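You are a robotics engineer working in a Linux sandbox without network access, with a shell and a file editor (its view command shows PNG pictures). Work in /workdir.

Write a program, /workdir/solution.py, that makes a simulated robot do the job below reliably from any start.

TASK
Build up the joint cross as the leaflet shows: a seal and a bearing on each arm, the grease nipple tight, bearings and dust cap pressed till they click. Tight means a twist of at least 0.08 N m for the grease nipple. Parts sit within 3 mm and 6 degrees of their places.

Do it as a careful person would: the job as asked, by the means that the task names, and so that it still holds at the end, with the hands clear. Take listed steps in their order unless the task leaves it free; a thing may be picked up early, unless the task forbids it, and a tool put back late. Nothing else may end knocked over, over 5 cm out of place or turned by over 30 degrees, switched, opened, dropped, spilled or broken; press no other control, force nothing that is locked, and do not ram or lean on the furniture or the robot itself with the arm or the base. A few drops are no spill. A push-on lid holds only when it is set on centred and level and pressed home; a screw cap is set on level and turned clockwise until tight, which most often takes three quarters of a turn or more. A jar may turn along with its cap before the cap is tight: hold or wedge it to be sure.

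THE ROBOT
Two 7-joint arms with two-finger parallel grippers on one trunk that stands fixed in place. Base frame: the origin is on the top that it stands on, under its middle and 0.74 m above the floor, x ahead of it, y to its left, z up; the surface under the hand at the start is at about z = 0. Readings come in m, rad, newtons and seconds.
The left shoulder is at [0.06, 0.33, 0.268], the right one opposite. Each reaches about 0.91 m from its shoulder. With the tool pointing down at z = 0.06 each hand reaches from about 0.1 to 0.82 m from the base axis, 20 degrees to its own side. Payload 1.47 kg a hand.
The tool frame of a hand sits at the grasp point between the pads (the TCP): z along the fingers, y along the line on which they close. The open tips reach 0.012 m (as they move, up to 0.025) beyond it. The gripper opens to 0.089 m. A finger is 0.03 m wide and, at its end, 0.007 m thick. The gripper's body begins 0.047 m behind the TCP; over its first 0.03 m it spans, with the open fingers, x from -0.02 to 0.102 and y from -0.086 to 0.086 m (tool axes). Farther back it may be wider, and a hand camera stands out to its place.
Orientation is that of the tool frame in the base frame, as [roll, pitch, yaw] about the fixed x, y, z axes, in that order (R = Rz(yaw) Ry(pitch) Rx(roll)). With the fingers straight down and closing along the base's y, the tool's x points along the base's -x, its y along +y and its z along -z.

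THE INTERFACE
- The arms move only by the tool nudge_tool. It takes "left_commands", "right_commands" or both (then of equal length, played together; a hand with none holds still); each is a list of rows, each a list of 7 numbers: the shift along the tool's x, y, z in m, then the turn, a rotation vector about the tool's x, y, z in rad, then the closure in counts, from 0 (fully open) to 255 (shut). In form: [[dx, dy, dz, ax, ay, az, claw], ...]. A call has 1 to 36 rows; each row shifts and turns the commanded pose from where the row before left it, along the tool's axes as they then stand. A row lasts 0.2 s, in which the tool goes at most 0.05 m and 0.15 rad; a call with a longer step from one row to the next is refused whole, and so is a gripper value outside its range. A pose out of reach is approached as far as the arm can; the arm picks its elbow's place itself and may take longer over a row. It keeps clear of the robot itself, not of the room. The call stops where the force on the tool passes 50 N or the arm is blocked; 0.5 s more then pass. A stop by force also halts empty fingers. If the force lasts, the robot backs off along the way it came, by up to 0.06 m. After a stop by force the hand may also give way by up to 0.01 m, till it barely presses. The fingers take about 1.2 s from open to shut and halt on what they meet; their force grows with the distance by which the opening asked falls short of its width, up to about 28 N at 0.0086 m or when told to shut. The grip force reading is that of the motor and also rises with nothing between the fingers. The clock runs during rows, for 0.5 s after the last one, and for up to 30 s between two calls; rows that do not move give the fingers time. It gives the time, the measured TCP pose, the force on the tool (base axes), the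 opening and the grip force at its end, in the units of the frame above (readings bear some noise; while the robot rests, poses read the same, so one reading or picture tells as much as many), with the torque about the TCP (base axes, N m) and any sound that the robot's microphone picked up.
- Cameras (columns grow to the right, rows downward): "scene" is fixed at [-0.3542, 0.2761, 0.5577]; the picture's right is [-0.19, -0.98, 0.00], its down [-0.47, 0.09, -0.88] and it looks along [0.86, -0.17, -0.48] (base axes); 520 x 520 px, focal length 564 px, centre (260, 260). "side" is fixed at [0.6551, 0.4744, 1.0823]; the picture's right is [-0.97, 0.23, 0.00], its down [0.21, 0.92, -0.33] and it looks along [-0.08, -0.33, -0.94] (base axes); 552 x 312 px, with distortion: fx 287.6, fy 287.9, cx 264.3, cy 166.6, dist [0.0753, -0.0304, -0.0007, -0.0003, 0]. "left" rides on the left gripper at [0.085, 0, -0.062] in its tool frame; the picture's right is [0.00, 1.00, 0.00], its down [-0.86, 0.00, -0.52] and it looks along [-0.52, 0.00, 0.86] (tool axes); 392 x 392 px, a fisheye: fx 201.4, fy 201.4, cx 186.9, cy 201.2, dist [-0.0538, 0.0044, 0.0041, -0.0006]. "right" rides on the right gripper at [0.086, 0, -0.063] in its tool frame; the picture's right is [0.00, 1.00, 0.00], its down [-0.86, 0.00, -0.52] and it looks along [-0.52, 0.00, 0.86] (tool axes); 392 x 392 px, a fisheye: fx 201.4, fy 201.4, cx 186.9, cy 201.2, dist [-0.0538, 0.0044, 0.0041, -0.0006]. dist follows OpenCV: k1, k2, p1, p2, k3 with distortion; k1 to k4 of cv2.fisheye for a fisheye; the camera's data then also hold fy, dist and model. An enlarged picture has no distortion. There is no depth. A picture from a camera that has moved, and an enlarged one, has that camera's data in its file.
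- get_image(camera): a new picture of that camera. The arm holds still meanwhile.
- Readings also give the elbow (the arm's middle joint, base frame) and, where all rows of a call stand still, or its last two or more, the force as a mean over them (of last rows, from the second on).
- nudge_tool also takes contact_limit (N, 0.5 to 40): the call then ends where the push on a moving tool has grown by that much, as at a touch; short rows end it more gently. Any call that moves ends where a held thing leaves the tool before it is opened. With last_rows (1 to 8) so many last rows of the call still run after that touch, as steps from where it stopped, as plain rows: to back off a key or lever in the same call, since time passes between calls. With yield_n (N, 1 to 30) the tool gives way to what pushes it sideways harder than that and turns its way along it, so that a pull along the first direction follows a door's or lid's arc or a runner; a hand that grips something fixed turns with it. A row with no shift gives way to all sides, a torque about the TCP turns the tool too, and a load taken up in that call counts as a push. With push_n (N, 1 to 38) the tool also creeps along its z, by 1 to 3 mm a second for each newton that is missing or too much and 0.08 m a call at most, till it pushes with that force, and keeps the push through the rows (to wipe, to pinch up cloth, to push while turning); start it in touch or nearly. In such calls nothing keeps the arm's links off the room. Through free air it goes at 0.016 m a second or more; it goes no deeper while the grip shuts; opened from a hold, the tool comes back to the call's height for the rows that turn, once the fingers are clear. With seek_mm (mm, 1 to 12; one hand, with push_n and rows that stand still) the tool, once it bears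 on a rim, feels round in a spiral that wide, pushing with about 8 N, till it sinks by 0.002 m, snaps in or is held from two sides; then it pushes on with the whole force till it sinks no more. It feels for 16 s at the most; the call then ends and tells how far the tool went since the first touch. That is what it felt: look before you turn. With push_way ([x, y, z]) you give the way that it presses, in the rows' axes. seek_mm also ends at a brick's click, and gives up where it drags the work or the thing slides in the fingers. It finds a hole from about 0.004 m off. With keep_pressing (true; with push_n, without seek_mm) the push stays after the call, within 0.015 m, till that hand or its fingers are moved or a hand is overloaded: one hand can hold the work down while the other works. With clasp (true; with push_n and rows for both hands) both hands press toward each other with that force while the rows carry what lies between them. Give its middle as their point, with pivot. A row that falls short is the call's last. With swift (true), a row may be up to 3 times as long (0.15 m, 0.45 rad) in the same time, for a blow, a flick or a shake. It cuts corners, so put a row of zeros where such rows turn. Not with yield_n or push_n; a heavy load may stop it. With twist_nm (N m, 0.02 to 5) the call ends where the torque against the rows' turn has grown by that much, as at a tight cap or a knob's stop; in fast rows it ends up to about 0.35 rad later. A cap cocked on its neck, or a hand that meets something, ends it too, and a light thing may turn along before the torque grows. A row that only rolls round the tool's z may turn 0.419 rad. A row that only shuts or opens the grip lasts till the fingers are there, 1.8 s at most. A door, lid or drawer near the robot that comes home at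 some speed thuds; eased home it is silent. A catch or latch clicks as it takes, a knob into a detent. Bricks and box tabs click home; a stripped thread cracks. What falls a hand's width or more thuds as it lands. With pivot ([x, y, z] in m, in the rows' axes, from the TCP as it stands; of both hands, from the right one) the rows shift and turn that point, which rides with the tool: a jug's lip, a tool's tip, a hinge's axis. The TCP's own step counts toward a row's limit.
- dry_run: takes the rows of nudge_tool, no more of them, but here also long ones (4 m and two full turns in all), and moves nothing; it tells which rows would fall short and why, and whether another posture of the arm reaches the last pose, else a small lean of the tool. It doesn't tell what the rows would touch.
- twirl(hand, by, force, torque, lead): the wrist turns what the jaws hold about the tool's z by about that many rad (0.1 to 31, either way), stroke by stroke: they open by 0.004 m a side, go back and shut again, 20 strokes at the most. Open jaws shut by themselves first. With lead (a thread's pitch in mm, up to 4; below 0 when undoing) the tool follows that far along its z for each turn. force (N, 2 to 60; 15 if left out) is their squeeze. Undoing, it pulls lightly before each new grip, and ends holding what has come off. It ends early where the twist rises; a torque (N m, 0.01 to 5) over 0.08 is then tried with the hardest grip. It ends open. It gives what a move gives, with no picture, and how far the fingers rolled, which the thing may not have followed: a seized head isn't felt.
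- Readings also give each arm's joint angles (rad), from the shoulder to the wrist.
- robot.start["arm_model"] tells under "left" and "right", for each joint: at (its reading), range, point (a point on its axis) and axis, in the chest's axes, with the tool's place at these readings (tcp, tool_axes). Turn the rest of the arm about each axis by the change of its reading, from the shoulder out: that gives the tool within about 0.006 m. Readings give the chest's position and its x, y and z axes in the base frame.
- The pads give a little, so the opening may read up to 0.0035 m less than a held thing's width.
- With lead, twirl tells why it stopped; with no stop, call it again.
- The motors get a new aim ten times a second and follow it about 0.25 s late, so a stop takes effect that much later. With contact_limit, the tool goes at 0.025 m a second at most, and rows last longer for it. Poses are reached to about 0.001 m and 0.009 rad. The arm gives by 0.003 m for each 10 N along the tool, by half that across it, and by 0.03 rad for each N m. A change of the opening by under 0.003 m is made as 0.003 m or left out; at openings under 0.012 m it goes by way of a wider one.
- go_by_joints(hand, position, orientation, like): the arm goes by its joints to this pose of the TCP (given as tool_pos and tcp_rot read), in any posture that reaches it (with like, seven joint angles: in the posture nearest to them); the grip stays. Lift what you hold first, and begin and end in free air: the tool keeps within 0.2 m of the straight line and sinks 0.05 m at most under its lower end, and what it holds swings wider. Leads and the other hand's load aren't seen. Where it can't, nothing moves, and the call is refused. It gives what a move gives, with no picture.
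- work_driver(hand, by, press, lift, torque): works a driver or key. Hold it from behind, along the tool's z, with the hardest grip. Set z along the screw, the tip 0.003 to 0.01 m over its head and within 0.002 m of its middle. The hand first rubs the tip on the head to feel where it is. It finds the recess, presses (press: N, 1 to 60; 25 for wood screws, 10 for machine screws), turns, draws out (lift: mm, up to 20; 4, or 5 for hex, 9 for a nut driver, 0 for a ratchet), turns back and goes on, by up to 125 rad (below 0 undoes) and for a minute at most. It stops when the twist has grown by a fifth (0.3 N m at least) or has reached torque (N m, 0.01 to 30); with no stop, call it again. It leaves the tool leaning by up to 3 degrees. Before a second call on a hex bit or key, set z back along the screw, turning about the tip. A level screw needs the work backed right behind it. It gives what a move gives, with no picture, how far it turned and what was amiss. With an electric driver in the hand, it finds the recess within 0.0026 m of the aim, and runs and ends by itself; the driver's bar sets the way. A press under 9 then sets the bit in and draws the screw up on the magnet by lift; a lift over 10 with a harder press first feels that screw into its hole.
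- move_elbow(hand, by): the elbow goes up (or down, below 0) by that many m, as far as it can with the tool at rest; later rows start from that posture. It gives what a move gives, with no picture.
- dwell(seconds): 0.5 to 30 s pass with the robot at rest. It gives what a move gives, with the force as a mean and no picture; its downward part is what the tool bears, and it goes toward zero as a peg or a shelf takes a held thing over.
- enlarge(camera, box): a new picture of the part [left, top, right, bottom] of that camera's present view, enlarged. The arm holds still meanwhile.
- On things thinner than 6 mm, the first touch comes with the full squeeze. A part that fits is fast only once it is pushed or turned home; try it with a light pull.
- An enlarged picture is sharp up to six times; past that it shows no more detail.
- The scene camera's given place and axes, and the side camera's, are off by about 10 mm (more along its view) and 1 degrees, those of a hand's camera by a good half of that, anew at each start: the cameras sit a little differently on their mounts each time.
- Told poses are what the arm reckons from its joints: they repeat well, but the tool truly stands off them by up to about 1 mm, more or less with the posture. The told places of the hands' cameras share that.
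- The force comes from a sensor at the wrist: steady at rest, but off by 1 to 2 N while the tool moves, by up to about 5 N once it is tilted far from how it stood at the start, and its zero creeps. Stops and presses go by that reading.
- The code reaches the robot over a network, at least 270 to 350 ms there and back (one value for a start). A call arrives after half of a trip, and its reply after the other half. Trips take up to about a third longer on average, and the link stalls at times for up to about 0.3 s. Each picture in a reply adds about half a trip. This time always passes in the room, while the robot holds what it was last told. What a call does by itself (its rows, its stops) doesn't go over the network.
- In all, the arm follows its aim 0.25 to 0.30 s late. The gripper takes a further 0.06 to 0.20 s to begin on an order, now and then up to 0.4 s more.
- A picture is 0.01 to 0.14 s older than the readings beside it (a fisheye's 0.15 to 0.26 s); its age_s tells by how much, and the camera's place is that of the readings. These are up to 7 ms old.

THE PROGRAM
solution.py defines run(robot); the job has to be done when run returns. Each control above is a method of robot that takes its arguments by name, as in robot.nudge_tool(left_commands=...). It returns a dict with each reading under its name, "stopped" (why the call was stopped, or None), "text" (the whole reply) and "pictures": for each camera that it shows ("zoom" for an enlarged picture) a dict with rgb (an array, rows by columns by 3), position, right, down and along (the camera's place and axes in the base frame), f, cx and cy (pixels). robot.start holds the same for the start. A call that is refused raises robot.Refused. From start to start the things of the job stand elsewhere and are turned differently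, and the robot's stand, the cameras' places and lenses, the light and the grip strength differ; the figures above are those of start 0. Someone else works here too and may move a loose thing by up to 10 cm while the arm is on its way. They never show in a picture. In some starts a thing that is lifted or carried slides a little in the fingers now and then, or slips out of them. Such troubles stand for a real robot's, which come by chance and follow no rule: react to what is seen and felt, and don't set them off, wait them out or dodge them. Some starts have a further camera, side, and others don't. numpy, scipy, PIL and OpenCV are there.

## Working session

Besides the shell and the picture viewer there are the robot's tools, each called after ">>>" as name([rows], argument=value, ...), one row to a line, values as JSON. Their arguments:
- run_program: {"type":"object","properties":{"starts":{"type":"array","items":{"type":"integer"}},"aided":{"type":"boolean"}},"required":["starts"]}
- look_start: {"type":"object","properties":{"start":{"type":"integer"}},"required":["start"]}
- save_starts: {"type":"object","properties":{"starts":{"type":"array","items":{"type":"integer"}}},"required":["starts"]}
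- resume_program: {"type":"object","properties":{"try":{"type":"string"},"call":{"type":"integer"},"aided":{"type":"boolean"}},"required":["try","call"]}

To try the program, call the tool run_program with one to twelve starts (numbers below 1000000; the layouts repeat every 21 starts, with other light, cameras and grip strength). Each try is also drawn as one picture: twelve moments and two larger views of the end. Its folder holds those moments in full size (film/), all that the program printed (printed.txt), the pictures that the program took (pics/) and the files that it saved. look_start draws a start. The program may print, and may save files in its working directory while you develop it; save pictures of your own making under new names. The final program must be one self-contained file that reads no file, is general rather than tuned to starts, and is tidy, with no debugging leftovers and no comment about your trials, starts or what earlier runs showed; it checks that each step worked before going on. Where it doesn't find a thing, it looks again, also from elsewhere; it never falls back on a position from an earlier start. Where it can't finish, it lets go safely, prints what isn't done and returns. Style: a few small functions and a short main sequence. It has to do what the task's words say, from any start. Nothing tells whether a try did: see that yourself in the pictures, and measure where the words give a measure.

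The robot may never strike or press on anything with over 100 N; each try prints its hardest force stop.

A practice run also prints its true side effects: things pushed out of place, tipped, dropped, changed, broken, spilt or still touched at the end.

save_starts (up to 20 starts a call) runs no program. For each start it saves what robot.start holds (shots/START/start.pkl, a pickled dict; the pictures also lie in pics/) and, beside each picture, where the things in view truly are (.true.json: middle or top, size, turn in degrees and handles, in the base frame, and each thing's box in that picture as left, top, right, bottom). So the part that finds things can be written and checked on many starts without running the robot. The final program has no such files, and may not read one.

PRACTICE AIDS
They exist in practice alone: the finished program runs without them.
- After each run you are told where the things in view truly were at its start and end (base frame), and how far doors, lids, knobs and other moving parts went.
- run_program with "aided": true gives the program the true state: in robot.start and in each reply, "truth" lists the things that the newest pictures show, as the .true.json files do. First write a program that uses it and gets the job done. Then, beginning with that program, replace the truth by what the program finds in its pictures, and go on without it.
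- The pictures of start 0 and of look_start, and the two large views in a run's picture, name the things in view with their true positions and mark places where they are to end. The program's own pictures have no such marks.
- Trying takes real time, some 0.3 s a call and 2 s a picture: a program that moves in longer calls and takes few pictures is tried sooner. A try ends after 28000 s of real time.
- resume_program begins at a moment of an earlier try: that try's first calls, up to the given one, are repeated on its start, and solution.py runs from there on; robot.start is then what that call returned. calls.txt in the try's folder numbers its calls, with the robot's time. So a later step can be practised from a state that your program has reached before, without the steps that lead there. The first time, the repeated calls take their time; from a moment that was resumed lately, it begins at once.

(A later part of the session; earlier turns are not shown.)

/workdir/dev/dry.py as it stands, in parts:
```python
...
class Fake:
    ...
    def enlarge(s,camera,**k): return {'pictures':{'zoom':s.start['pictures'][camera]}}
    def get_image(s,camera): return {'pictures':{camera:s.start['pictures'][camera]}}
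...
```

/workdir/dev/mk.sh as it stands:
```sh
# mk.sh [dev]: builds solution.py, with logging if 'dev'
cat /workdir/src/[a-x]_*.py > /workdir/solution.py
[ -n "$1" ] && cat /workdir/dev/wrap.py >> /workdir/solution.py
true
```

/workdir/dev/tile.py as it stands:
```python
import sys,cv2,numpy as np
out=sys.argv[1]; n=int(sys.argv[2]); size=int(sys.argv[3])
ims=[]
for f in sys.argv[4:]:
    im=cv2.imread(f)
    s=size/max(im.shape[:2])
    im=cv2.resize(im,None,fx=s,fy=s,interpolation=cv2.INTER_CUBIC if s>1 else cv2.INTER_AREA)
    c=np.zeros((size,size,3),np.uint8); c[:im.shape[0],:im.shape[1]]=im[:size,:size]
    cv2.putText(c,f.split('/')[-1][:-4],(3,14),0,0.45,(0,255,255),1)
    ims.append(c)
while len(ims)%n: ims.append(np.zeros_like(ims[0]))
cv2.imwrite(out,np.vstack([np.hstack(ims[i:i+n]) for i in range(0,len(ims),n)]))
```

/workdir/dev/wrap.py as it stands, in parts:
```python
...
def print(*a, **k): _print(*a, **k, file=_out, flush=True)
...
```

```bash
cd /workdir && cat src/g_steps.py
```

```text
# ---------------------------------------------------------------- choosing how to handle a part

def pick_path(T, aside):
    return [T @ pose(-.08 * Z), T @ pose(-.04 * Z), T, shifted(T, aside + .008 * Z), shifted(T, aside + .07 * Z)]


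def way_out(job, part):
    """How a part has to be drawn aside, if at all, before it can be lifted."""
    def merit(aside):
        path = chain(0 * Z, aside + .008 * Z, aside + .07 * Z, gap=.012)[1:]
        return min((distance(solids, balls[:, :3] + path[:, None]) - balls[:, 3]).min(), .003) - .1 * norm(aside)

    balls, solids = moved(part.pose, part.kind.balls), job.clutter(part)
    return max([0 * Z, *loop(.055, 0, 24)], key=merit)


def place_path(T, run_up):
    above = (.06 + .035 * unit(run_up)[2]) * Z
    return [shifted(T, above - run_up), shifted(T, -run_up), T, T @ pose(-.06 * Z)]


def tilt(T):
    return np.arccos(np.clip(-T[2, 2], -1, 1))


# A place to bring a part to: the index if it is a seat, the pose, the last stretch of the way, the drawback.
Goal = namedtuple('Goal', 'seat pose run_up cost')


def free_seats(job, kind):
    """The seats that a part of this kind can go to."""
    taken, joint = [part.seat for part in job.of_kind(kind)], kind.joint
    seats = job.cross.pose @ joint.seats @ pose(-joint.short * Z)
    return [Goal(k, T, (joint.depth + .013) * T[:3, 2], 0) for k, T in enumerate(seats) if k not in taken]


def deliveries(goals, held, step):
    """Tool paths that bring a part, held in this way, to one of the goals: paths, goals and costs."""
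    found = [(T, goal) for goal in goals for T in spins(goal.pose, step) @ inv(held) if tilt(T) < 1.6]
    costs = np.array([goal.cost + .7 * tilt(T) for T, goal in found])
    return [place_path(T, goal.run_up) for T, goal in found], [goal for _, goal in found], costs


def delivery_cost(arm, hold, tool, goals, solids, most):
    """The cost of the easiest delivery from a hold, looked for among the cheap goals first."""
    paths, _, costs = deliveries(goals, inv(tool), max(hold.step, 30))
    least = np.inf
    for batch in np.array_split(np.argsort(costs), len(costs) // 40 + 1):
        if len(batch) and costs[batch[0]] + .3 < min(least, most):
            index, _, cost = ways(arm.side, [paths[k] for k in batch], hand_balls(hold.release), solids)
            least = min([least, *(cost + costs[batch][index])])
    return least


def pick_costs(arm, hold, tools, solids, aside=0 * Z):
    """The cost of taking a part with each of these tool poses."""
    costs, upright = np.full(len(tools), np.inf), np.array([k for k, T in enumerate(tools) if tilt(T) < 1.25], int)
    if len(upright):
        index, _, cost = ways(arm.side, [pick_path(tools[k], aside) for k in upright], hand_balls(hold.opening), solids)
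        np.minimum.at(costs, upright[index], cost)
    return costs + [.7 * tilt(T) for T in tools]


def fitting_costs(job, part, places, most=6.):
    """Roughly what it costs to take a part from each of these poses and fit it."""
    costs, seats = np.full(len(places), most), free_seats(job, part.kind)
    for extra, arm in ((0, job.arm), (1.5, job.other(job.arm))):
        solids = job.solids(arm, part, parked=True)
        for hold, tool in ((hold, tool) for hold in part.kind.holds if hold.fitting for tool in hold.tools):
            left = np.nonzero(costs == most)[0]
            tools = [T @ tool for k in left for T in spins(places[k], 60)]
            picks = pick_costs(arm, hold, tools, solids).reshape(-1, 6).min(1)
            if np.isfinite(picks).any():
                costs[left] = np.minimum(extra + picks + delivery_cost(arm, hold, tool, seats, solids, most), most)
    return costs


def free_rests(job, part, arm):
    """Ways to set a part down at roomy places on the bench, from which it can best be fitted."""
    places, shoulder, goals = job.places(.04, .1), carry(MIRROR[arm.side], SHOULDER[None] * [1, 1, 0]), []
    cramp = (3 * np.abs(norm(places - shoulder, axis=1) - .48) + norm(places - job.cross.pose[:3, 3], axis=1)
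             - 10 * distance(job.solids(arm, part, parked=True), places + grid(0, 0, [.02, .14])[:, None], .14).min(0))
    for best in varied(cramp, places / .12, 6, 3):
        goals += [Goal(None, T, -.03 * Z, cramp[best] + 1.5 * k ** 2) for k, rest in enumerate(part.kind.rests)
                  for T in headings(shifted(rest, places[best]), 45 if abs(rest[2, 2]) < .5 else 360)]
    costs = fitting_costs(job, part, [goal.pose for goal in goals]) + [goal.cost for goal in goals]
    return [goal._replace(cost=cost) for goal, cost in zip(goals, costs - costs.min())]


def plan(job, part, to_fit):
    """The best way to take a part: arm, hold, tool pose on the part, and whether it can then be fitted. Or None."""
    best, least, detour, aside = None, np.inf, 9 if part.handy else 2.5, way_out(job, part)
    rests = cache(lambda arm: free_rests(job, part, arm))
    choices = [(1.5 * (arm is not job.arm) + 3 * part.balked.count(arm) + detour * (not direct) + hold.cost
                + part.failures * job.random.uniform(0, 1), arm, hold, direct)
               for arm in job.arms for hold in part.kind.holds for direct in {False, to_fit and hold.fitting}]
    for extra, arm, hold, direct in sorted(choices, key=lambda choice: choice[0]):
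        if extra > least:
            break
        solids, picks = job.solids(arm, part, parked=True), []
        for tool in hold.tools:
            tools = [T @ tool for T in spins(np.eye(4), hold.step)]
            costs = pick_costs(arm, hold, part.pose @ tools, solids, aside)
            costs += part.failures * job.random.uniform(0, .5, len(tools))
            picks += [(extra + costs.min(), tools[costs.argmin()])] if costs.min() < least else []
        for cost, tool in sorted(picks, key=lambda pick: pick[0]):
            goals = free_seats(job, part.kind) if direct else rests(arm)
            cost += delivery_cost(arm, hold, tool, goals, solids, least - cost)
            if cost < least:
                best, least = (arm, hold, tool, direct), cost
    return best


# ---------------------------------------------------------------- handling a part

def take(arm, part, hold, path):
    """Grips a part that has just been measured, and lifts it."""
    above, _, there, drawn_out, lifted = path
    arm.settle(above)
    if not arm.slide(there, step=.005, rest=2, contact_limit=10):
        raise Trouble(f'the fingers met something on their way to the {part.kind.name}')
    arm.grip(0)
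    arm.part, arm.hold, arm.held = part, hold, inv(there) @ part.pose
    if not arm.holding():
        arm.part = None
        arm.grip(hold.opening)
        raise Trouble(f'the fingers missed the {part.kind.name}')
    part.pose = part.stand = None
    if arm.slide(drawn_out, step=.005):
        arm.slide(lifted, step=.008)


def purchases(thing, way):
    """Spots, with their drawbacks, where finger tips can slide a thing this way: on a stand, or behind a part."""
    balls, middle = moved(thing.pose, thing.kind.balls), thing.pose[:3, 3]
    if thing.kind.holds:
        low = max((balls[:, 2] - balls[:, 3]).min(), 0) + .002
        spots = np.r_[middle[:2], low] - np.outer(np.arange(0, .08, .003), way)
        return [(spots[np.argmax((cdist(spots[:, :2], balls[:, :2]) - balls[:, 3]).min(1) > .015)], 0)]
    ahead, aside, _ = carry(inv(frame(middle, Z, way)), balls[:, :3]).T
    return sorted(zip(balls[:, :3], 40 * np.abs(aside) - 10 * ahead), key=lambda item: item[1])[:2]


def drag(job, thing, shifts):
    """Slides a thing along the bench with the shut finger tips, by one of these shifts, and sees where it went."""
    paths, costs = [], []
    for rank, shift in enumerate(shifts):
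        for spot, drawback in purchases(thing, unit(shift)):
            for T in (S @ tips for S in spins(pose(spot), 30) for tips in SHUT_TIPS):
                end = shifted(T, shift)
                paths.append([T @ pose(-.07 * Z), shifted(T, .02 * Z), T, end, end @ pose(-.06 * Z)])
                costs.append(.2 * rank + drawback + tilt(T))
    arm, (_, near, start, end, _) = job.approach(thing, paths, 0, costs)
    if not arm.slide(near, step=.005, contact_limit=10):
        raise Trouble(f'the fingers met something on their way to the {thing.kind.name}')
    arm.settle(shifted(start, .003 * Z))
    if thing.kind.holds:
        arm.feel(start, -Z, 2)
    else:
        arm.feel(shifted(start, -.008 * Z), -Z, 16)
    arm.slide(shifted(arm.aim, (end - start)[:3, 3]), step=.004, contact_limit=20)
    job.shift(thing, shifted(thing.pose, (arm.pose - start)[:3, 3] * [1, 1, 0]))
    arm.slide(shifted(arm.pose, .008 * Z), step=.004)
    arm.slide(arm.aim @ pose(-.06 * Z), step=.01, rest=3)
    if thing.kind.holds:
        return job.inspect(thing)
    job.watch(arm, thing.pose[:3, 3], .3, past=job.clutter(thing))
    return job.track(thing, [job.look(arm.side)])


def draw_out(job, thing):
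    """Slides a part that no hand can take, or the stand that it rides on, to where there is more room."""
    def room(shift):
        along, above = ((distance(solids, balls[:, :3] + np.linspace(start, end, 12)[:, None]) - balls[:, 3]).min(1)
                        for start, end in ((0 * Z, shift), (shift, shift + .16 * Z)))
        return above.min() + 10 * min(along.min() - min(along[0], .005), 0)

    load = [each for each in job.things if thing in (each, each.stand)]
    balls = np.vstack([moved(each.pose, each.kind.balls) for each in load])
    solids = job.solids(job.arm, *load, parked=True)
    if thing.kind.holds:
        return drag(job, thing, sorted(loop(.06, 0, 16), key=room)[:-10:-1])
    thing.home = thing.pose[:3, 3] if thing.home is None else thing.home
    drag(job, thing, [max(loop(.095, 0, 24), key=room)])


def pick_up(job, part, to_fit):
    """Goes to a part, measures it and takes it up. Tells whether it can be fitted from that hold."""
    for _ in range(5):
        if part.pose is None:
            job.seek(part)
        choice, expected = plan(job, part, to_fit), part.pose
        if choice is None:
            level = TOP_Z * (expected[2, 3] > TOP_Z)
            if part.stand or job.inspect(part, level) and norm((expected - part.pose)[:3, 3]) < .002:
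                draw_out(job, part.stand or part)
            continue
        arm, hold, tool, direct = choice
        job.engage(arm)
        arm.grip(hold.opening)
        try:
            job.go(arm, [pick_path(expected @ tool, way_out(job, part))], but=[part])
        except Trouble:
            part.balked.append(arm)
            raise
        arm.rest()
        job.sight(arm, part)
        if part.pose is not None and gap_between(expected, part.pose) < .04:
            path = pick_path(part.pose @ tool, way_out(job, part))
            q = ways(arm.side, [path], hand_balls(hold.opening), job.solids(arm, part))[1]
            if (norm(q - arm.q, axis=1) < .8).any():
                take(arm, part, hold, path)
                return direct
    raise Trouble(f'the {part.kind.name} could not be taken up')


def fetch(job, part):
    """Takes up a part so that it can be fitted. One that lies awkwardly is first moved to a handier place."""
    for _ in range(4):
        if pick_up(job, part, True):
            return
        set_down(job, job.arm)
    raise Trouble(f'the {part.kind.name} cannot be held for fitting')


def bring(job, arm, goals, step):
    """Carries the held part to the run-up of the easiest goal, and gives that goal."""
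    paths, goals, costs = deliveries(goals, arm.held, step)
    if not paths or not arm.holding():
        raise Trouble(f'the {arm.part.kind.name} cannot be carried on')
    best = job.go(arm, paths, arm.hold.release, costs=costs)
    if not arm.slide(paths[best][1], step=.005, rest=3, contact_limit=12):
        raise Trouble(f'the {arm.part.kind.name} did not get to its place')
    return goals[best]


def measure_held(job, arm, goal):
    """Measures how the part lies in the fingers, and gives the picture, which shows the way to the goal too."""
    kind, place = arm.part.kind, arm.pose @ arm.held
    view = arm.close_up(.7 * place[:3, 3] + .3 * goal[:3, 3], bulk(kind) + .025)
    slide, twist = min(bulk(kind) / 10, .003), .05 if kind is SEAL else .015
    slack = [slide, .0005, slide, twist, .08, twist]
    guesses = spins(place, 30)[:2 if kind is NIPPLE else 1]
    place, found = best_fit(kind.model, guesses, [view], slack, job.clutter(), arm.pose)
    if found < .45 or not arm.holding():
        raise Trouble(f'the {kind.name} is not in the fingers as it should be')
    arm.held = inv(arm.pose) @ place
    if arm.part.last is not None and turned_over(kind, place, view):
        arm.held = arm.held @ pose(turn=np.pi * X)
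        raise Trouble('the bearing is held the wrong way round')
    return view


def lined_up(arm, goal):
    """The tool pose that puts the held part on the goal, turned no more than that takes."""
    return frame(goal[:3, 3], goal[:3, 2], (arm.pose @ arm.held)[:3, 0]) @ inv(arm.held)


def let_go(arm):
    arm.part.pose, arm.part = arm.pose @ arm.held, None
    arm.grip(arm.hold.release)
    arm.slide(arm.aim @ pose(-.06 * Z), step=.008, rest=3)


def set_down(job, arm, blind=False):
    """Sets the held part down on the bench, gently. If it can't be measured first, it has to be looked for again."""
    part = arm.part
    _, goal, run_up, _ = bring(job, arm, free_rests(job, part, arm), arm.hold.step)
    if not blind:
        measure_held(job, arm, goal)
    there = lined_up(arm, goal)
    arm.settle(shifted(there, -run_up / (1 if blind else 6)))
    arm.feel(shifted(there, -.001 * Z), -Z, 2)
    let_go(arm)
    part.pose, part.handy = goal, True
    if blind:
        part.lose(goal)


def press_on(arm, there, way):
    """Presses the held part on. Tells whether it went, and didn't catch on the rim or, like a seal, bend over it."""
    joint, clicks = arm.part.kind.joint, arm.clicks
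    arm.settle(shifted(there, -(joint.depth + .003) * way))
    caught = arm.feel(shifted(there, -.3 * joint.depth * way), way, min(joint.force, 10)) > .2 * joint.depth
    if not caught and arm.clicks == clicks and arm.holding():
        arm.feel(shifted(there, .0025 * way), way, joint.force)
        caught = arm.part.kind is SEAL and (arm.idle - arm.force) @ way > 5
    return not (caught and arm.holding())


def put_on(job, arm):
    """Puts the held part on a free seat of the cross, presses it on and lets go."""
    part = arm.part
    seat, goal, run_up, _ = bring(job, arm, free_seats(job, part.kind), 15)
    way, clicks = unit(run_up), arm.clicks
    for miss in (0, .0008, .0014, .002):
        view, (model, blockers) = measure_held(job, arm, goal), job.cross_model()
        blockers += placed(arm.pose @ arm.held, part.kind.solids)
        cross, _, found = fit(model, job.cross.pose, [view], [.0006, .0006, .0003, 0, 0, 0], blockers,
                              spans=(.0015, .001, .0007, .0005))
        aside = miss * unit(np.cross(way, job.random.normal(size=3)))
        if part.kind is SEAL:
            # It can stretch over its arm on the side away from the fingers, but not where they hold it.
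            aside += (.0007 + miss) * arm.toward_pads()
        there = shifted(lined_up(arm, goal), aside + (found > .4) * (cross - job.cross.pose)[:3, 3])
        hand = moved(there, hand_balls(arm.width))
        if (distance(job.clutter(), hand[:, :3]) - hand[:, 3]).min() < -.001:
            raise Trouble(f'the {part.kind.name} has slid too far in the fingers')
        if press_on(arm, there, way):
            break
        arm.slide(shifted(there, -run_up), step=.005, rest=3)
    else:
        raise Trouble(f'the {part.kind.name} does not go on')
    arm.ease_off(way)
    part.seat, part.fast = seat, arm.clicks > clicks
    let_go(arm)


def reach_seat(job, part):
    """Brings empty fingers near a part and sees that it is on the cross. Gives the arm and its path from there."""
    joint = part.kind.joint
    seat = job.cross.pose @ joint.seats[part.seat]
    run_up = (joint.short + .016) * seat[:3, 2]
    paths = [place_path(T @ tool, run_up) for tool in joint.tools for T in spins(seat, 15) if tilt(T @ tool) < 1.3]
    costs = [tilt(path[2]) for path in paths]
    arm, path = job.approach(part, paths, joint.opening, costs)
    short_of_seat(job, part)
    return (arm, path) if gap_between(arm.pose, path[0]) < .02 else job.approach(part, paths, joint.opening, costs)


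def push_home(job, part):
    """Pushes a part on to its stop with empty fingers."""
    arm, (_, before, there, _) = reach_seat(job, part)
    way, clicks = unit((there - before)[:3, 3]), arm.clicks
    if not arm.slide(before, step=.005, contact_limit=10):
        raise Trouble(f'the fingers met something in front of the {part.kind.name}')
    arm.settle(before)
    arm.feel(shifted(there, .004 * way), way, part.kind.joint.force)
    part.fast |= arm.clicks > clicks or part.kind is SEAL
    arm.slide(shifted(there, -.008 * way), step=.004)
    arm.slide(arm.aim @ pose(-.06 * Z), step=.01, rest=3)


def screw_tight(job, part):
    """Turns the nipple in till the wrist feels the twist asked for."""
    arm, (_, before, there, _) = reach_seat(job, part)
    arm.settle(before)
    if not arm.slide(there, step=.002, rest=2, contact_limit=8):
        raise Trouble('the fingers met something round the grease nipple')
    for _ in range(4):
        arm.read(job.robot.twirl(hand=arm.side, by=16, force=20, torque=.12, lead=1))
        part.fast = 'twist' in (arm.stopped or '')
        if arm.stopped:
            break
    arm.aim = arm.pose
    arm.grip(part.kind.joint.opening)
    arm.slide(arm.aim @ pose(-.06 * Z), step=.01, rest=3)


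def seen_on(job, part, seat):
    """Measures a part that is on a seat or on its way there, square or cocked: pose and share of the outline found."""
    kind, view = part.kind, job.arm.close_up(seat[:3, 3], bulk(part.kind) + .02)
    guesses = [T @ pose(-short * Z) for short in np.arange(0, kind.joint.short + .007, .003)
               for T in spins(seat, 20)[:3 if kind is NIPPLE else 1]]
    slack, blockers = np.array([.0005, .0005, .003, .01, .01, .1 * (kind is NIPPLE)]), job.clutter(part)
    square = best_fit(kind.model, guesses, [view], slack, blockers, seat, ())
    if square[1] < .55:
        cocked = best_fit(kind.model, guesses, [view], slack * [2, 2, 1, 12, 12, 1], blockers, seat, (1, 1.5))
        if cocked[1] > max(square[1] + .15, .55):
            return cocked
    return square


def short_of_seat(job, part):
    """Measures how far a part on the cross is from home. It is lost if it doesn't show from another side either."""
    seat = job.cross.pose @ part.kind.joint.seats[part.seat]
    place, found = seen_on(job, part, seat)
    if found < .52:
        job.watch(job.arm, seat[:3, 3], .18, shun=[job.arm.pose], past=job.clutter(part))
        place, found = likeliest([(place, found), seen_on(job, part, seat)])
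    if found < .42:
        part.lose(seat)
        raise Trouble(f'the {part.kind.name} is no longer on the cross')
    part.pose = place
    return (seat - place)[:3, 3] @ seat[:3, 2]


def mount(job, part):
    """Fits one part, or goes on with it, and checks that it is home. One that stays jammed is to come off again."""
    again = part.seat is not None
    if not again:
        fetch(job, part)
        put_on(job, job.arm)
    if again or not part.fast:
        (screw_tight if part.kind is NIPPLE else push_home)(job, part)
    short = short_of_seat(job, part)
    part.done = part.fast and short < .002
    if not part.done:
        if again and short > .5 * part.kind.joint.depth and part.kind is not NIPPLE:
            part.seat, part.fast = None, False
            job.inspect(part)
        raise Trouble(f'the {part.kind.name} is not home')


def recover(job):
    """Gets the working hand empty and into free air after a step that failed."""
    arm = job.arm
    for blind in (False, False, True, True, True):
        arm.rest()
        arm.aim = arm.pose
        if arm.part and not arm.holding():
            arm.part.lose(arm.pose)
            arm.part = None
        for back in (arm.pose @ pose(-.05 * Z), shifted(arm.pose, .05 * Z)):
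            if len(ways(arm.side, [[back]], hand_balls(arm.width), job.solids(arm))[0]):
                arm.slide(back, step=.005, contact_limit=15)
                break
        try:
            return arm.part and set_down(job, arm, blind)
        except Trouble as trouble:
            print(trouble)
    # No way was found to a free place: the part is lowered on to whatever lies below it.
    arm.slide(shifted(arm.pose, -arm.pose[2, 3] * Z), contact_limit=4)
    part = arm.part
    let_go(arm)
    part.lose(part.pose)


# ---------------------------------------------------------------- the job

def take_stock(job):
    """Finds the parts: the rings in their cradles, the cap on its holder and the nipple."""
    middle = job.cross.pose[:3, 3]
    job.engage(min(job.arms, key=lambda arm: abs(norm(carry(MIRROR[arm.side], SHOULDER[None]) - middle) - .5)))
    for cradle in job.of_kind(CRADLE):
        if cradle.pose is None:
            job.seek(cradle)
        job.things += [Thing(kind, cradle.pose @ slot, cradle) for kind in (SEAL, BEARING) for slot in SLOTS[kind.name]]
    holder = Thing(HOLDER)
    job.seek(holder)
    job.things += [holder, Thing(CAP, holder.pose @ PEG, holder), Thing(NIPPLE)]


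def clear_away(job, nipple):
    """Lays the nipple aside if the bearings would bar the way to it."""
    if nipple.pose is None:
        job.seek(nipple)
    if norm((nipple.pose - job.cross.pose)[:2, 3]) < .145:
        pick_up(job, nipple, False)
        set_down(job, job.arm)


def push_back(job, stand):
    """Slides a stand that has been drawn out back to where it stood."""
    for _ in range(3):
        if stand.home is not None and norm(stand.home - stand.pose[:3, 3]) > .025:
            drag(job, stand, [.9 * (stand.home - stand.pose[:3, 3])])


def attempt(job, step, part):
    """Tries a step. If it fails, the hand is cleared and the failure is counted against the part."""
    try:
        step(job, part)
        return True
    except Trouble as trouble:
        print(trouble)
        part.failures += 1
        recover(job)
        return False


def mount_all(job, kind):
    """Fits all parts of a kind, the nearest first. A part that gives trouble again and again waits for the others."""
    def order(part):
        far = 0 if part.pose is None else norm((part.pose - job.cross.pose)[:2, 3])
        return part.failures // 3, not part.failures, far

    while left := [part for part in job.of_kind(kind) if not part.done]:
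        part = min(left, key=order)
        if part.failures > 6:
            raise Trouble(f'the {kind.name} could not be fitted')
        attempt(job, mount, part)


def run(robot):
    job = Job(robot)
    try:
        job.survey()
        take_stock(job)
        any(attempt(job, clear_away, *job.of_kind(NIPPLE)) for _ in range(3))
        for kind in (SEAL, BEARING, NIPPLE, CAP):
            mount_all(job, kind)
    except (Trouble, robot.Refused) as trouble:
        print('Stopped:', trouble)
    for stand in job.of_kind(CRADLE) + job.of_kind(HOLDER):
        any(attempt(job, push_back, stand) for _ in range(3))
    if job.arm:
        job.travel(job.arm, job.arm.parking)
    for kind in (SEAL, BEARING, NIPPLE, CAP):
        missing = len(kind.joint.seats) - sum(part.done for part in job.of_kind(kind))
        if missing:
            print(f'Not done: {missing} x {kind.name}')
```

```bash
cd /workdir && P=runs/042_start104/pics; python dev/tile.py dev/t.png 4 320 $P/567_left.png $P/568_zoom.png $P/601_zoom.png $P/612_zoom.png $P/618_zoom.png $P/626_zoom.png $P/654_left.png $P/659_left.png $P/663_left.png $P/667_left.png $P/671_left.png $P/674_left.png; sed -n 575,600p runs/042_start104/calls.txt | tr '\n' ';'
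```

```text
575 946.2 s nudge_tool;576 947.3 s nudge_tool;577 949.7 s nudge_tool;578 951.2 s dwell;579 954.4 s nudge_tool;580 956.2 s go_by_joints;581 957.5 s go_by_joints;582 958.8 s go_by_joints;583 960.1 s go_by_joints;584 961.4 s go_by_joints;585 962.6 s go_by_joints;586 963.9 s go_by_joints;587 965.1 s go_by_joints;588 966.4 s go_by_joints;589 967.7 s go_by_joints;590 969.0 s go_by_joints;591 970.3 s go_by_joints;592 972.4 s go_by_joints;593 973.7 s go_by_joints;594 975.3 s go_by_joints;595 976.8 s dwell;596 980.0 s nudge_tool;597 982.2 s go_by_joints;598 983.7 s dwell;599 984.1 s get_image;600 987.8 s go_by_joints;
```

View /workdir/dev/t.png

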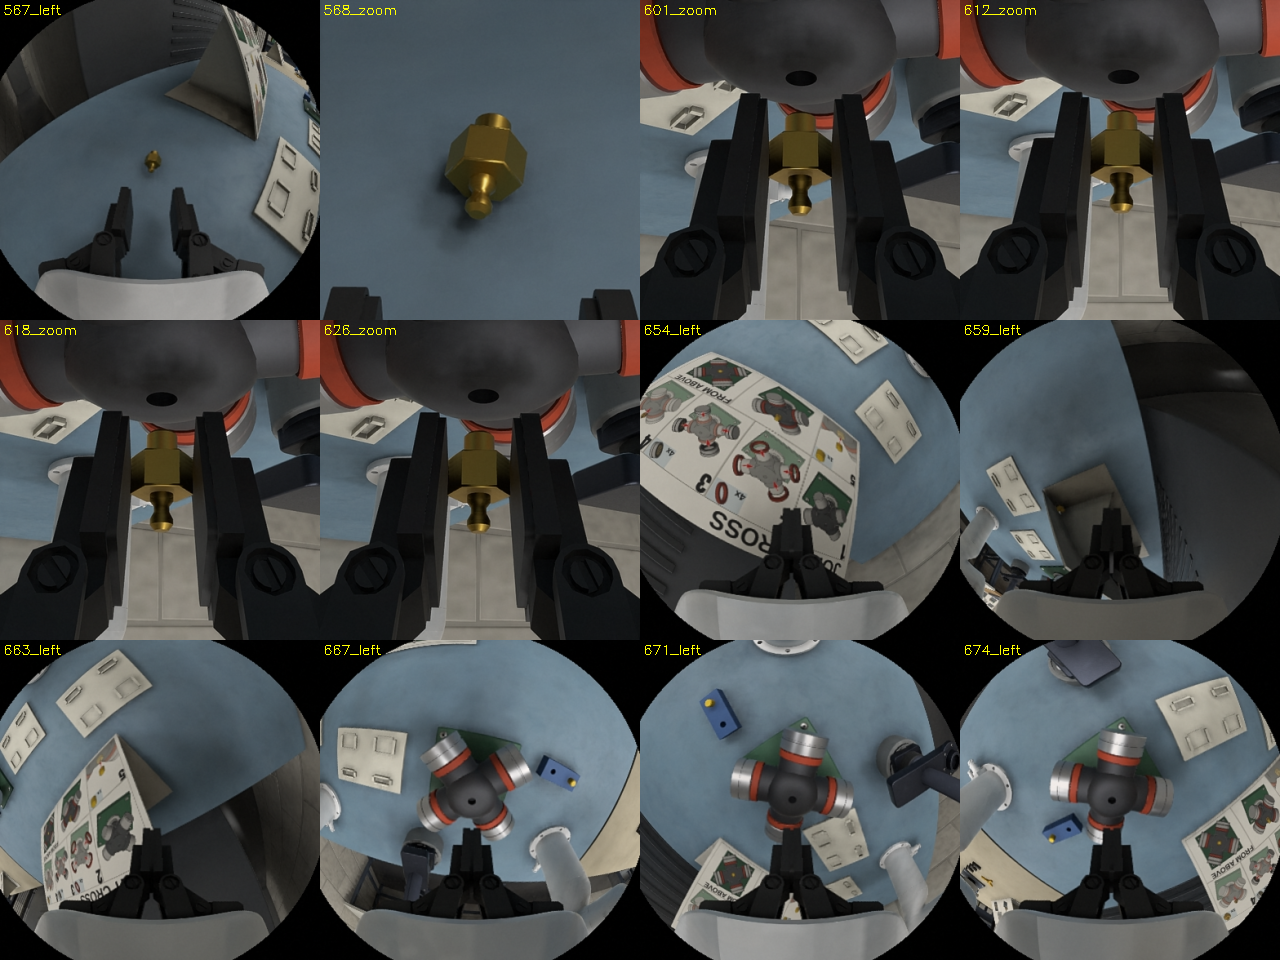

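```bash
cd /workdir && cp solution.py final_042.py && sh dev/mk.sh dev && cat dev/wrap.py | head -90
```

```text
# ---- development logging
import pickle, time, sys
np.set_printoptions(precision=4, suppress=True, linewidth=200)
_out = open('log.txt', 'w')
_print = print
def print(*a, **k): _print(*a, **k, file=_out, flush=True)
_LOG, _T, _TRUTH = [], [0], [[]]
def _pack(v): return dict(data=v.data, tool=v.tool if v.arm else None, mount=v.arm.mount if v.arm else None, fingers=v.fingers, depth=v.depth.astype('f2') if v.depth.min() < 9 else None)
def _name(model): return next((k.name for k in (SEAL, BEARING, NIPPLE, CAP, CRADLE, HOLDER) if k.model is model), 'cross')
def _err(name, T):
    c = [t for t in _TRUTH[0] if name in t['name'] and 'cradle' not in t['name'] and 'holder' not in t['name']]
    if not c: return ''
    t = min(c, key=lambda t: norm(t['centre'] - T[:3, 3])); return 'truth-fit %s' % (1000 * (t['centre'] - T[:3, 3])).round(1)
_fit, _best, _depth = fit, best_fit, [0]
def _note(model, T, views, slack, blockers, axes, R, found, k):
    print('   #%d %s %s found %.2f at %s moved %s turn %s %s' % (len(_LOG), sys._getframe(2).f_code.co_name.replace('<genexpr>', 'track'), _name(model), found, R[:3, 3], (1000 * (R - T)[:3, 3] @ axes[:3, :3]).round(1), (turn_of(R @ inv(T)) @ axes[:3, :3]).round(3), _err(_name(model), R)))
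    if _name(model) == 'cross' and views[0].light.min() >= 100: return
    _LOG.append(dict(name=_name(model), T=T, views=[_pack(v) for v in views], slack=slack, blockers=blockers, axes=axes, R=R, found=found, k=k))
def fit(model, T, views, slack, blockers=(), axes=np.eye(4), **k):
    r = _fit(model, T, views, slack, blockers, axes, **k)
    if not _depth[0]:
        _note(model, T, views, slack, blockers, axes, r[0], r[2], k)
        if 'mount_slack' in k: print('   mount', (views[0].arm.mount @ r[1])[:3, 3], turn_of(views[0].arm.mount @ r[1]))
    return r
def best_fit(model, guesses, views, slack, blockers, axes=np.eye(4), *a):
    _depth[0] = 1; r = _best(model, guesses, views, slack, blockers, axes, *a); _depth[0] = 0
    _note(model, guesses[0], views, slack, blockers, axes, r[0], r[1], {}); return r
_spot = Job.spot
def _sp(job, kind, views, places, *a, **k):
    r = _spot(job, kind, views, places, *a, **k); print('   spot', kind.kind.name, '%.2f' % r[1], r[0][:3, 3].round(3), 'x', r[0][:3, 0].round(2), 'z', r[0][:3, 2].round(2)); return r
Job.spot = _sp
class _Spy:
    def __init__(s, r): s.r, s.start, s.Refused, s.n = r, r.start, r.Refused, 0
    def __getattr__(s, name):
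        def call(**k):
            s.n += 1
            try: r = getattr(s.r, name)(**k)
            except s.r.Refused as e: print('   REFUSED', s.n, name, str(e)[:150], np.round(k.get('like', 0), 2)); raise
            _T[0] = r.get('t', _T[0]); _TRUTH[0] = r.get('truth', _TRUTH[0])
            extra = {a: b for a, b in r.items() if a not in ('stopped', 'text', 't', 'truth', 'pictures') and not a.startswith(('left_', 'right_', 'chest', 'stopped in', 'stops so', 'left joints', 'right joints', 'head'))}
            side = k.get('hand') or ('left' if 'left_commands' in k else 'right')
            if 'camera' not in k and (r.get('stopped') or extra or 'contact_limit' in k and k['contact_limit'] != 12 and 'V' in _OPT):
                print('   call', s.n, name, (r.get('stopped') or '').replace('stopped in ','').replace('the force on the tool ','')[:45], str(extra or '')[:150], 'p', np.array(r[side + '_tool_pos']), 'F', r[side + '_wrist_force'], 'w', r[side + '_grip_width'])
            if name == 'go_by_joints':
                d = np.abs(np.array(r[side + '_joint angles']) - k['like']).max()
                if d > .25: print('   posture off', s.n, np.round(k['like'], 2), r[side + '_joint angles'])
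            _N[0] = s.n
            return r
        return call
_N, _OPT = [0], 'V'
def _trace(name, fmt):
    f = globals()[name]
    def g(*a):
        print('[%d t%.0f] %s %s' % (_N[0], _T[0], name, fmt(*a))); return f(*a)
    globals()[name] = g
_feel = Arm.feel
def feel(s, goal, way, force):
    r = _feel(s, goal, way, force)
    if r > .0008 and s.part and s.part.kind is not BEARING and goal[2, 3] > .06: print('   feel short %.1f felt' % (1000 * r), (s.force - s.idle).round(1))
    return r
Arm.feel = feel
_trace('take', lambda arm, part, hold, path: '%s %s hold %d tilt %d aside %.2f' % (arm.side, part.kind.name, [h is hold for h in part.kind.holds].index(True), np.degrees(tilt(path[2])), norm((path[3] - path[2])[:2, 3])) + ' x %.3f' % (inv(path[2]) @ part.pose)[0, 3])
_trace('put_on', lambda job, arm: 'w %.4f' % arm.width); _trace('set_down', lambda job, arm, *a: 'w %.4f' % arm.width)
_trace('drag', lambda job, thing, shifts: '%s at %s by %s' % (thing.kind.name, thing.pose[:3, 3], shifts[0])); _trace('push_home', lambda job, part: ''); _trace('screw_tight', lambda job, part: ''); _trace('mount', lambda job, part: '==== ' + part.kind.name); _trace('clear_away', lambda job, part: '===='); _trace('recover', lambda job: '!!!!')
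_run = run
def run(robot):
    t = time.process_time()
    try: _run(_Spy(robot))
    except Exception:
        import traceback; print(traceback.format_exc())
    finally:
        pickle.dump(_LOG, open('log.pkl', 'wb')); print('END calls', _N[0], 't', _T[0], 'cpu', round(time.process_time() - t))
```

>>> run_program(starts=[104,107,112])

```text
start 104: the program ran to its end; ended at 1088 s after 593 calls; force stops 0; side effects: none; picture: runs/043_start104/film.png
truly, at the start (base frame, m): red seal middle [0.166, 0.202, 0.037], turned -94.0 degrees; red seal middle [0.16, 0.102, 0.037], turned -94.0 degrees; red seal middle [0.251, 0.46, 0.037], turned -89.0 degrees; red seal middle [0.254, 0.36, 0.037], turned -89.0 degrees; needle bearing middle [0.241, 0.197, 0.038], turned -94.0 degrees; needle bearing middle [0.235, 0.097, 0.038], turned -94.0 degrees; needle bearing middle [0.326, 0.462, 0.038], turned -89.0 degrees; needle bearing middle [0.329, 0.362, 0.038], turned -89.0 degrees; grease nipple middle [0.111, -0.232, 0.009], turned -120.0 degrees; yellow dust cap middle [0.246, -0.274, 0.034], turned -7.0 degrees; bearing cradle middle [0.293, 0.411, 0.008], turned -89.0 degrees; leaflet middle [0.523, 0.187, 0.133], turned -82.0 degrees; bearing cradle middle [0.203, 0.149, 0.008], turned -94.0 degrees
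truly, at the end (base frame, m): red seal middle [0.241, -0.044, 0.077], turned -45.0 degrees; red seal middle [0.241, -0.116, 0.078], turned -135.0 degrees; red seal middle [0.169, -0.044, 0.077], turned 45.0 degrees; red seal middle [0.169, -0.116, 0.077], turned 135.0 degrees; needle bearing middle [0.255, -0.13, 0.078], turned -135.0 degrees; needle bearing middle [0.255, -0.03, 0.078], turned -45.0 degrees; needle bearing middle [0.155, -0.13, 0.078], turned 135.0 degrees; needle bearing middle [0.155, -0.03, 0.078], turned 45.0 degrees; grease nipple middle [0.205, -0.08, 0.119], turned -176.0 degrees; yellow dust cap middle [0.205, -0.08, 0.131], turned -60.0 degrees; gripper finger middle [0.168, -0.905, 0.015], turned 8.0 degrees; gripper finger middle [0.176, -0.84, 0.015], turned 16.0 degrees; gripper finger middle [0.16, -0.97, 0.015], turned 0.0 degrees

start 107: the program ran to its end; ended at 1093 s after 568 calls; force stops 0; side effects: none; picture: runs/043_start107/film.png
truly, at the start (base frame, m): red seal middle [0.524, 0.118, 0.037], turned -159.0 degrees; red seal middle [0.431, 0.082, 0.037], turned -159.0 degrees; red seal middle [0.831, 0.034, 0.037], turned 162.0 degrees; red seal middle [0.736, 0.065, 0.037], turned 162.0 degrees; needle bearing middle [0.551, 0.048, 0.038], turned -159.0 degrees; needle bearing middle [0.458, 0.012, 0.038], turned -159.0 degrees; needle bearing middle [0.807, -0.038, 0.038], turned 162.0 degrees; needle bearing middle [0.713, -0.006, 0.038], turned 162.0 degrees; grease nipple middle [0.159, 0.067, 0.009], turned -41.0 degrees; yellow dust cap middle [0.058, 0.129, 0.034], turned -91.0 degrees; bearing cradle middle [0.492, 0.063, 0.008], turned -159.0 degrees; leaflet middle [0.65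, -0.318, 0.133], turned -161.0 degrees; nipple holder middle [0.082, 0.128, 0.017], turned 179.0 degrees
truly, at the end (base frame, m): red seal middle [0.306, 0.081, 0.077], turned -45.0 degrees; red seal middle [0.234, 0.081, 0.078], turned 45.0 degrees; red seal middle [0.234, 0.009, 0.077], turned 135.0 degrees; red seal middle [0.306, 0.009, 0.077], turned -135.0 degrees; needle bearing middle [0.32, 0.095, 0.078], turned -45.0 degrees; needle bearing middle [0.22, -0.005, 0.078], turned 135.0 degrees; needle bearing middle [0.22, 0.095, 0.078], turned 45.0 degrees; needle bearing middle [0.32, -0.005, 0.078], turned -135.0 degrees; grease nipple middle [0.27, 0.045, 0.119], turned -116.0 degrees; yellow dust cap middle [0.27, 0.045, 0.131], turned -92.0 degrees; leaflet middle [0.65, -0.318, 0.133], turned -161.0 degrees

start 112: the program ran to its end; ended at 1014 s after 554 calls; force stops 0; side effects: none; picture: runs/043_start112/film.png
truly, at the start (base frame, m): red seal middle [0.356, -0.088, 0.037], turned 6.0 degrees; red seal middle [0.456, -0.077, 0.037], turned 6.0 degrees; red seal middle [0.116, -0.17, 0.037], turned 14.0 degrees; red seal middle [0.213, -0.146, 0.037], turned 14.0 degrees; needle bearing middle [0.348, -0.013, 0.038], turned 6.0 degrees; needle bearing middle [0.448, -0.003, 0.038], turned 6.0 degrees; needle bearing middle [0.098, -0.097, 0.038], turned 14.0 degrees; needle bearing middle [0.196, -0.074, 0.038], turned 14.0 degrees; grease nipple middle [0.748, -0.063, 0.009], turned 159.0 degrees; yellow dust cap middle [0.723, -0.209, 0.034], turned 111.0 degrees; bearing cradle middle [0.402, -0.043, 0.008], turned 6.0 degrees; leaflet middle [0.581, 0.249, 0.133], turned -16.0 degrees; bearing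 cradle middle [0.155, -0.119, 0.008], turned 14.0 degrees
truly, at the end (base frame, m): red seal middle [0.594, -0.009, 0.078], turned 45.0 degrees; red seal middle [0.666, -0.081, 0.078], turned -135.0 degrees; red seal middle [0.666, -0.009, 0.077], turned -45.0 degrees; red seal middle [0.594, -0.081, 0.077], turned 135.0 degrees; needle bearing middle [0.58, -0.094, 0.078], turned 135.0 degrees; needle bearing middle [0.58, 0.005, 0.078], turned 45.0 degrees; needle bearing middle [0.68, 0.005, 0.078], turned -45.0 degrees; needle bearing middle [0.68, -0.094, 0.078], turned -135.0 degrees; grease nipple middle [0.63, -0.045, 0.119], turned -177.0 degrees; yellow dust cap middle [0.63, -0.045, 0.131], turned 134.0 degrees; leaflet middle [0.581, 0.249, 0.133], turned -16.0 degrees
```

```bash
cd /workdir && for s in 104 107 112; do echo == $s; grep -E "take|put_on|set_down|recover|measure_held|feel short|put_on cross" runs/043_start$s/log.txt | grep -A6 -i "nipple" | head -14 | cut -c1-200; done; cat > solution.py <<'E'
import numpy as np
def run(robot):
    s = robot.start
    for k in ('left_tool_pos','left_tcp_rot','left_wrist_force','left_wrist_torque','left_grip_width','stopped'): print(k, s.get(k))
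    r = robot.get_image(camera='left')
    for t in r.get('truth', []):
        if 'nipple' in t['name']: print(t)
    r = robot.enlarge(camera='left', box=[130,150,250,270])
    r = robot.get_image(camera='scene')
E
sed -n 545,560p runs/042_start104/calls.txt | tr '\n' ';'
```

```text
== 104
[449 t756] take left grease nipple hold 3 tilt 22 aside 0.00 x 0.008
[456 t773] set_down w 0.0224
   #61 measure_held grease nipple found 0.80 at [0.4894 0.5411 0.0382] moved [-0.6 -0.2  0.3] turn [-0.003 -0.009 -0.008] 
[508 t844] take left grease nipple hold 4 tilt 65 aside 0.00 x -0.008
[515 t860] put_on w 0.0195
   #63 measure_held grease nipple found 0.71 at [ 0.2057 -0.0812  0.1384] moved [ 1.6 -0.2 -0.2] turn [0.196 0.012 0.481] 
   #64 put_on cross found 0.32 at [ 0.205  -0.0801 -0.    ] moved [ 0. -0. -0.] turn [0. 0. 0.] 
   feel short 4.0 felt [-0.5  0.6  5.9]
[566 t1036] take left dust cap hold 0 tilt 22 aside 0.00 x 0.006
[571 t1049] put_on w 0.0141
   #70 measure_held dust cap found 0.96 at [ 0.2053 -0.0798  0.1533] moved [-0.1 -0.2  0.2] turn [ 0.002  0.001 -0.001] 
   #71 put_on cross found 0.37 at [ 0.2051 -0.0799 -0.    ] moved [ 0.1  0.1 -0. ] turn [0. 0. 0.] 
== 107
[42 t87] take right grease nipple hold 2 tilt 0 aside 0.00 x -0.010
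[47 t101] set_down w 0.0289
   #9 measure_held grease nipple found 0.89 at [ 0.4358 -0.1453  0.0382] moved [ 0.3  0.7 -0.1] turn [ 0.002 -0.004 -0.002] 
[73 t139] take right seal hold 0 tilt 0 aside 0.00 x 0.037
[78 t152] put_on w 0.0101
   #13 measure_held seal found 0.93 at [0.203  0.1107 0.0784] moved [-0.5 -0.3 -0.3] turn [-0.017  0.012 -0.003] 
   #14 put_on cross found 0.81 at [ 0.27    0.0452 -0.0001] moved [-0.4  0.1 -0.1] turn [ 0.  0. -0.] 
[128 t228] take right seal hold 0 tilt 0 aside 0.00 x 0.037
[133 t242] put_on w 0.0101
--
[491 t848] take left grease nipple hold 0 tilt 5 aside 0.00 x -0.011
[498 t864] put_on w 0.0195
   #66 measure_held grease nipple found 0.72 at [0.2686 0.0448 0.1383] moved [-0.6 -0.2  1.1] turn [-0.    -0.025 -0.002] 
   #67 put_on cross found 0.53 at [ 0.2714  0.0453 -0.0001] moved [ 1.   0.2 -0.1] turn [ 0.  0. -0.] 
== 112
[41 t82] take right grease nipple hold 2 tilt 5 aside 0.00 x 0.000
[46 t95] set_down w 0.0287
   #3 measure_held grease nipple found 0.89 at [ 0.5175 -0.2538  0.0367] moved [0.8 0.6 1.8] turn [0.007 0.002 0.   ] 
[67 t127] take right seal hold 0 tilt 0 aside 0.00 x 0.037
[72 t140] put_on w 0.0101
   #7 measure_held seal found 1.00 at [ 0.6965 -0.1118  0.0776] moved [ 0.4 -0.1 -0.2] turn [-0.     0.003  0.015] 
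   #8 put_on cross found 0.80 at [ 0.6295 -0.0459  0.    ] moved [-0.2  0.4  0. ] turn [ 0.  0. -0.] 
[126 t219] take right seal hold 0 tilt 0 aside 0.00 x 0.037
[131 t232] put_on w 0.0101
--
[475 t791] take right grease nipple hold 0 tilt 5 aside 0.00 x -0.011
[482 t806] put_on w 0.0196
   #67 measure_held grease nipple found 0.79 at [ 0.6295 -0.0453  0.1384] moved [-0.1 -0.2  0.6] turn [-0.003 -0.031 -0.005] 
   #68 put_on cross found 0.59 at [ 0.6298 -0.0468 -0.0001] moved [ 0.  -0.6 -0.1] turn [ 0.  0. -0.] 
545 902.1 s go_by_joints;546 904.2 s go_by_joints;547 906.7 s nudge_tool;548 907.0 s enlarge;549 909.3 s nudge_tool;550 910.8 s nudge_tool;551 912.3 s nudge_tool;552 913.8 s nudge_tool;553 915.2 s nudge_tool;554 916.5 s nudge_tool;555 917.6 s nudge_tool;556 918.8 s nudge_tool;557 921.0 s nudge_tool;558 921.4 s enlarge;559 923.4 s nudge_tool;560 924.8 s nudge_tool;
```

>>> resume_program(try="042_start104", call=556, aided=true)

```text
start 104: the program ran to its end; ended at 921 s after 3 calls; force stops 0; side effects: cross nipple is still touched; picture: runs/044_start104/film.png
truly, at the start (base frame, m): red seal middle [0.166, 0.202, 0.037], turned -94.0 degrees; red seal middle [0.16, 0.102, 0.037], turned -94.0 degrees; red seal middle [0.251, 0.46, 0.037], turned -89.0 degrees; red seal middle [0.254, 0.36, 0.037], turned -89.0 degrees; needle bearing middle [0.241, 0.197, 0.038], turned -94.0 degrees; needle bearing middle [0.235, 0.097, 0.038], turned -94.0 degrees; needle bearing middle [0.326, 0.462, 0.038], turned -89.0 degrees; needle bearing middle [0.329, 0.362, 0.038], turned -89.0 degrees; grease nipple middle [0.111, -0.232, 0.009], turned -120.0 degrees; yellow dust cap middle [0.246, -0.274, 0.034], turned -7.0 degrees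; bearing cradle middle [0.293, 0.411, 0.008], turned -89.0 degrees; leaflet middle [0.523, 0.187, 0.133], turned -82.0 degrees; bearing cradle middle [0.203, 0.149, 0.008], turned -94.0 degrees
truly, at the end (base frame, m): red seal middle [0.241, -0.044, 0.077], turned -45.0 degrees; red seal middle [0.241, -0.116, 0.077], turned -135.0 degrees; red seal middle [0.169, -0.044, 0.077], turned 45.0 degrees; red seal middle [0.169, -0.116, 0.077], turned 135.0 degrees; needle bearing middle [0.255, -0.13, 0.078], turned -135.0 degrees; needle bearing middle [0.255, -0.03, 0.078], turned -45.0 degrees; needle bearing middle [0.155, -0.13, 0.078], turned 135.0 degrees; needle bearing middle [0.155, -0.03, 0.078], turned 45.0 degrees; grease nipple middle [0.205, -0.08, 0.126], turned -150.0 degrees; yellow dust cap middle [0.246, -0.274, 0.034], turned -7.0 degrees; nipple holder middle [0.249, -0.25, 0.017], turned -97.0 degrees; bearing cradle middle [0.203, 0.149, 0.008], turned -94.0 degrees; gripper finger middle [0.168, -0.905, 0.015], turned 8.0 degrees; gripper finger middle [0.176, -0.84, 0.015], turned 16.0 degrees; gripper finger middle [0.16, -0.97, 0.015], turned 0.0 degrees; leaflet middle [0.523, 0.187, 0.133], turned -82.0 degrees
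left_tool_pos [0.2144, -0.0948, 0.1414]
left_tcp_rot [-3.141, 0.456, -1.042]
left_wrist_force [0.6, 1.0, 6.6]
left_wrist_torque [-0.02, 0.09, 0.08]
left_grip_width 0.0195
stopped None
{'name': 'grease nipple', 'centre': [0.205, -0.08, 0.126], 'size': [0.02, 0.017, 0.029], 'yaw': -150.0, 'tilt': 2, 'foot_top_z': [0.111, 0.14]}
{'name': 'nipple holder', 'centre': [0.249, -0.25, 0.017], 'size': [0.09, 0.04, 0.034], 'yaw': -97.0, 'tilt': 0, 'foot_top_z': [0.0, 0.034]}
```

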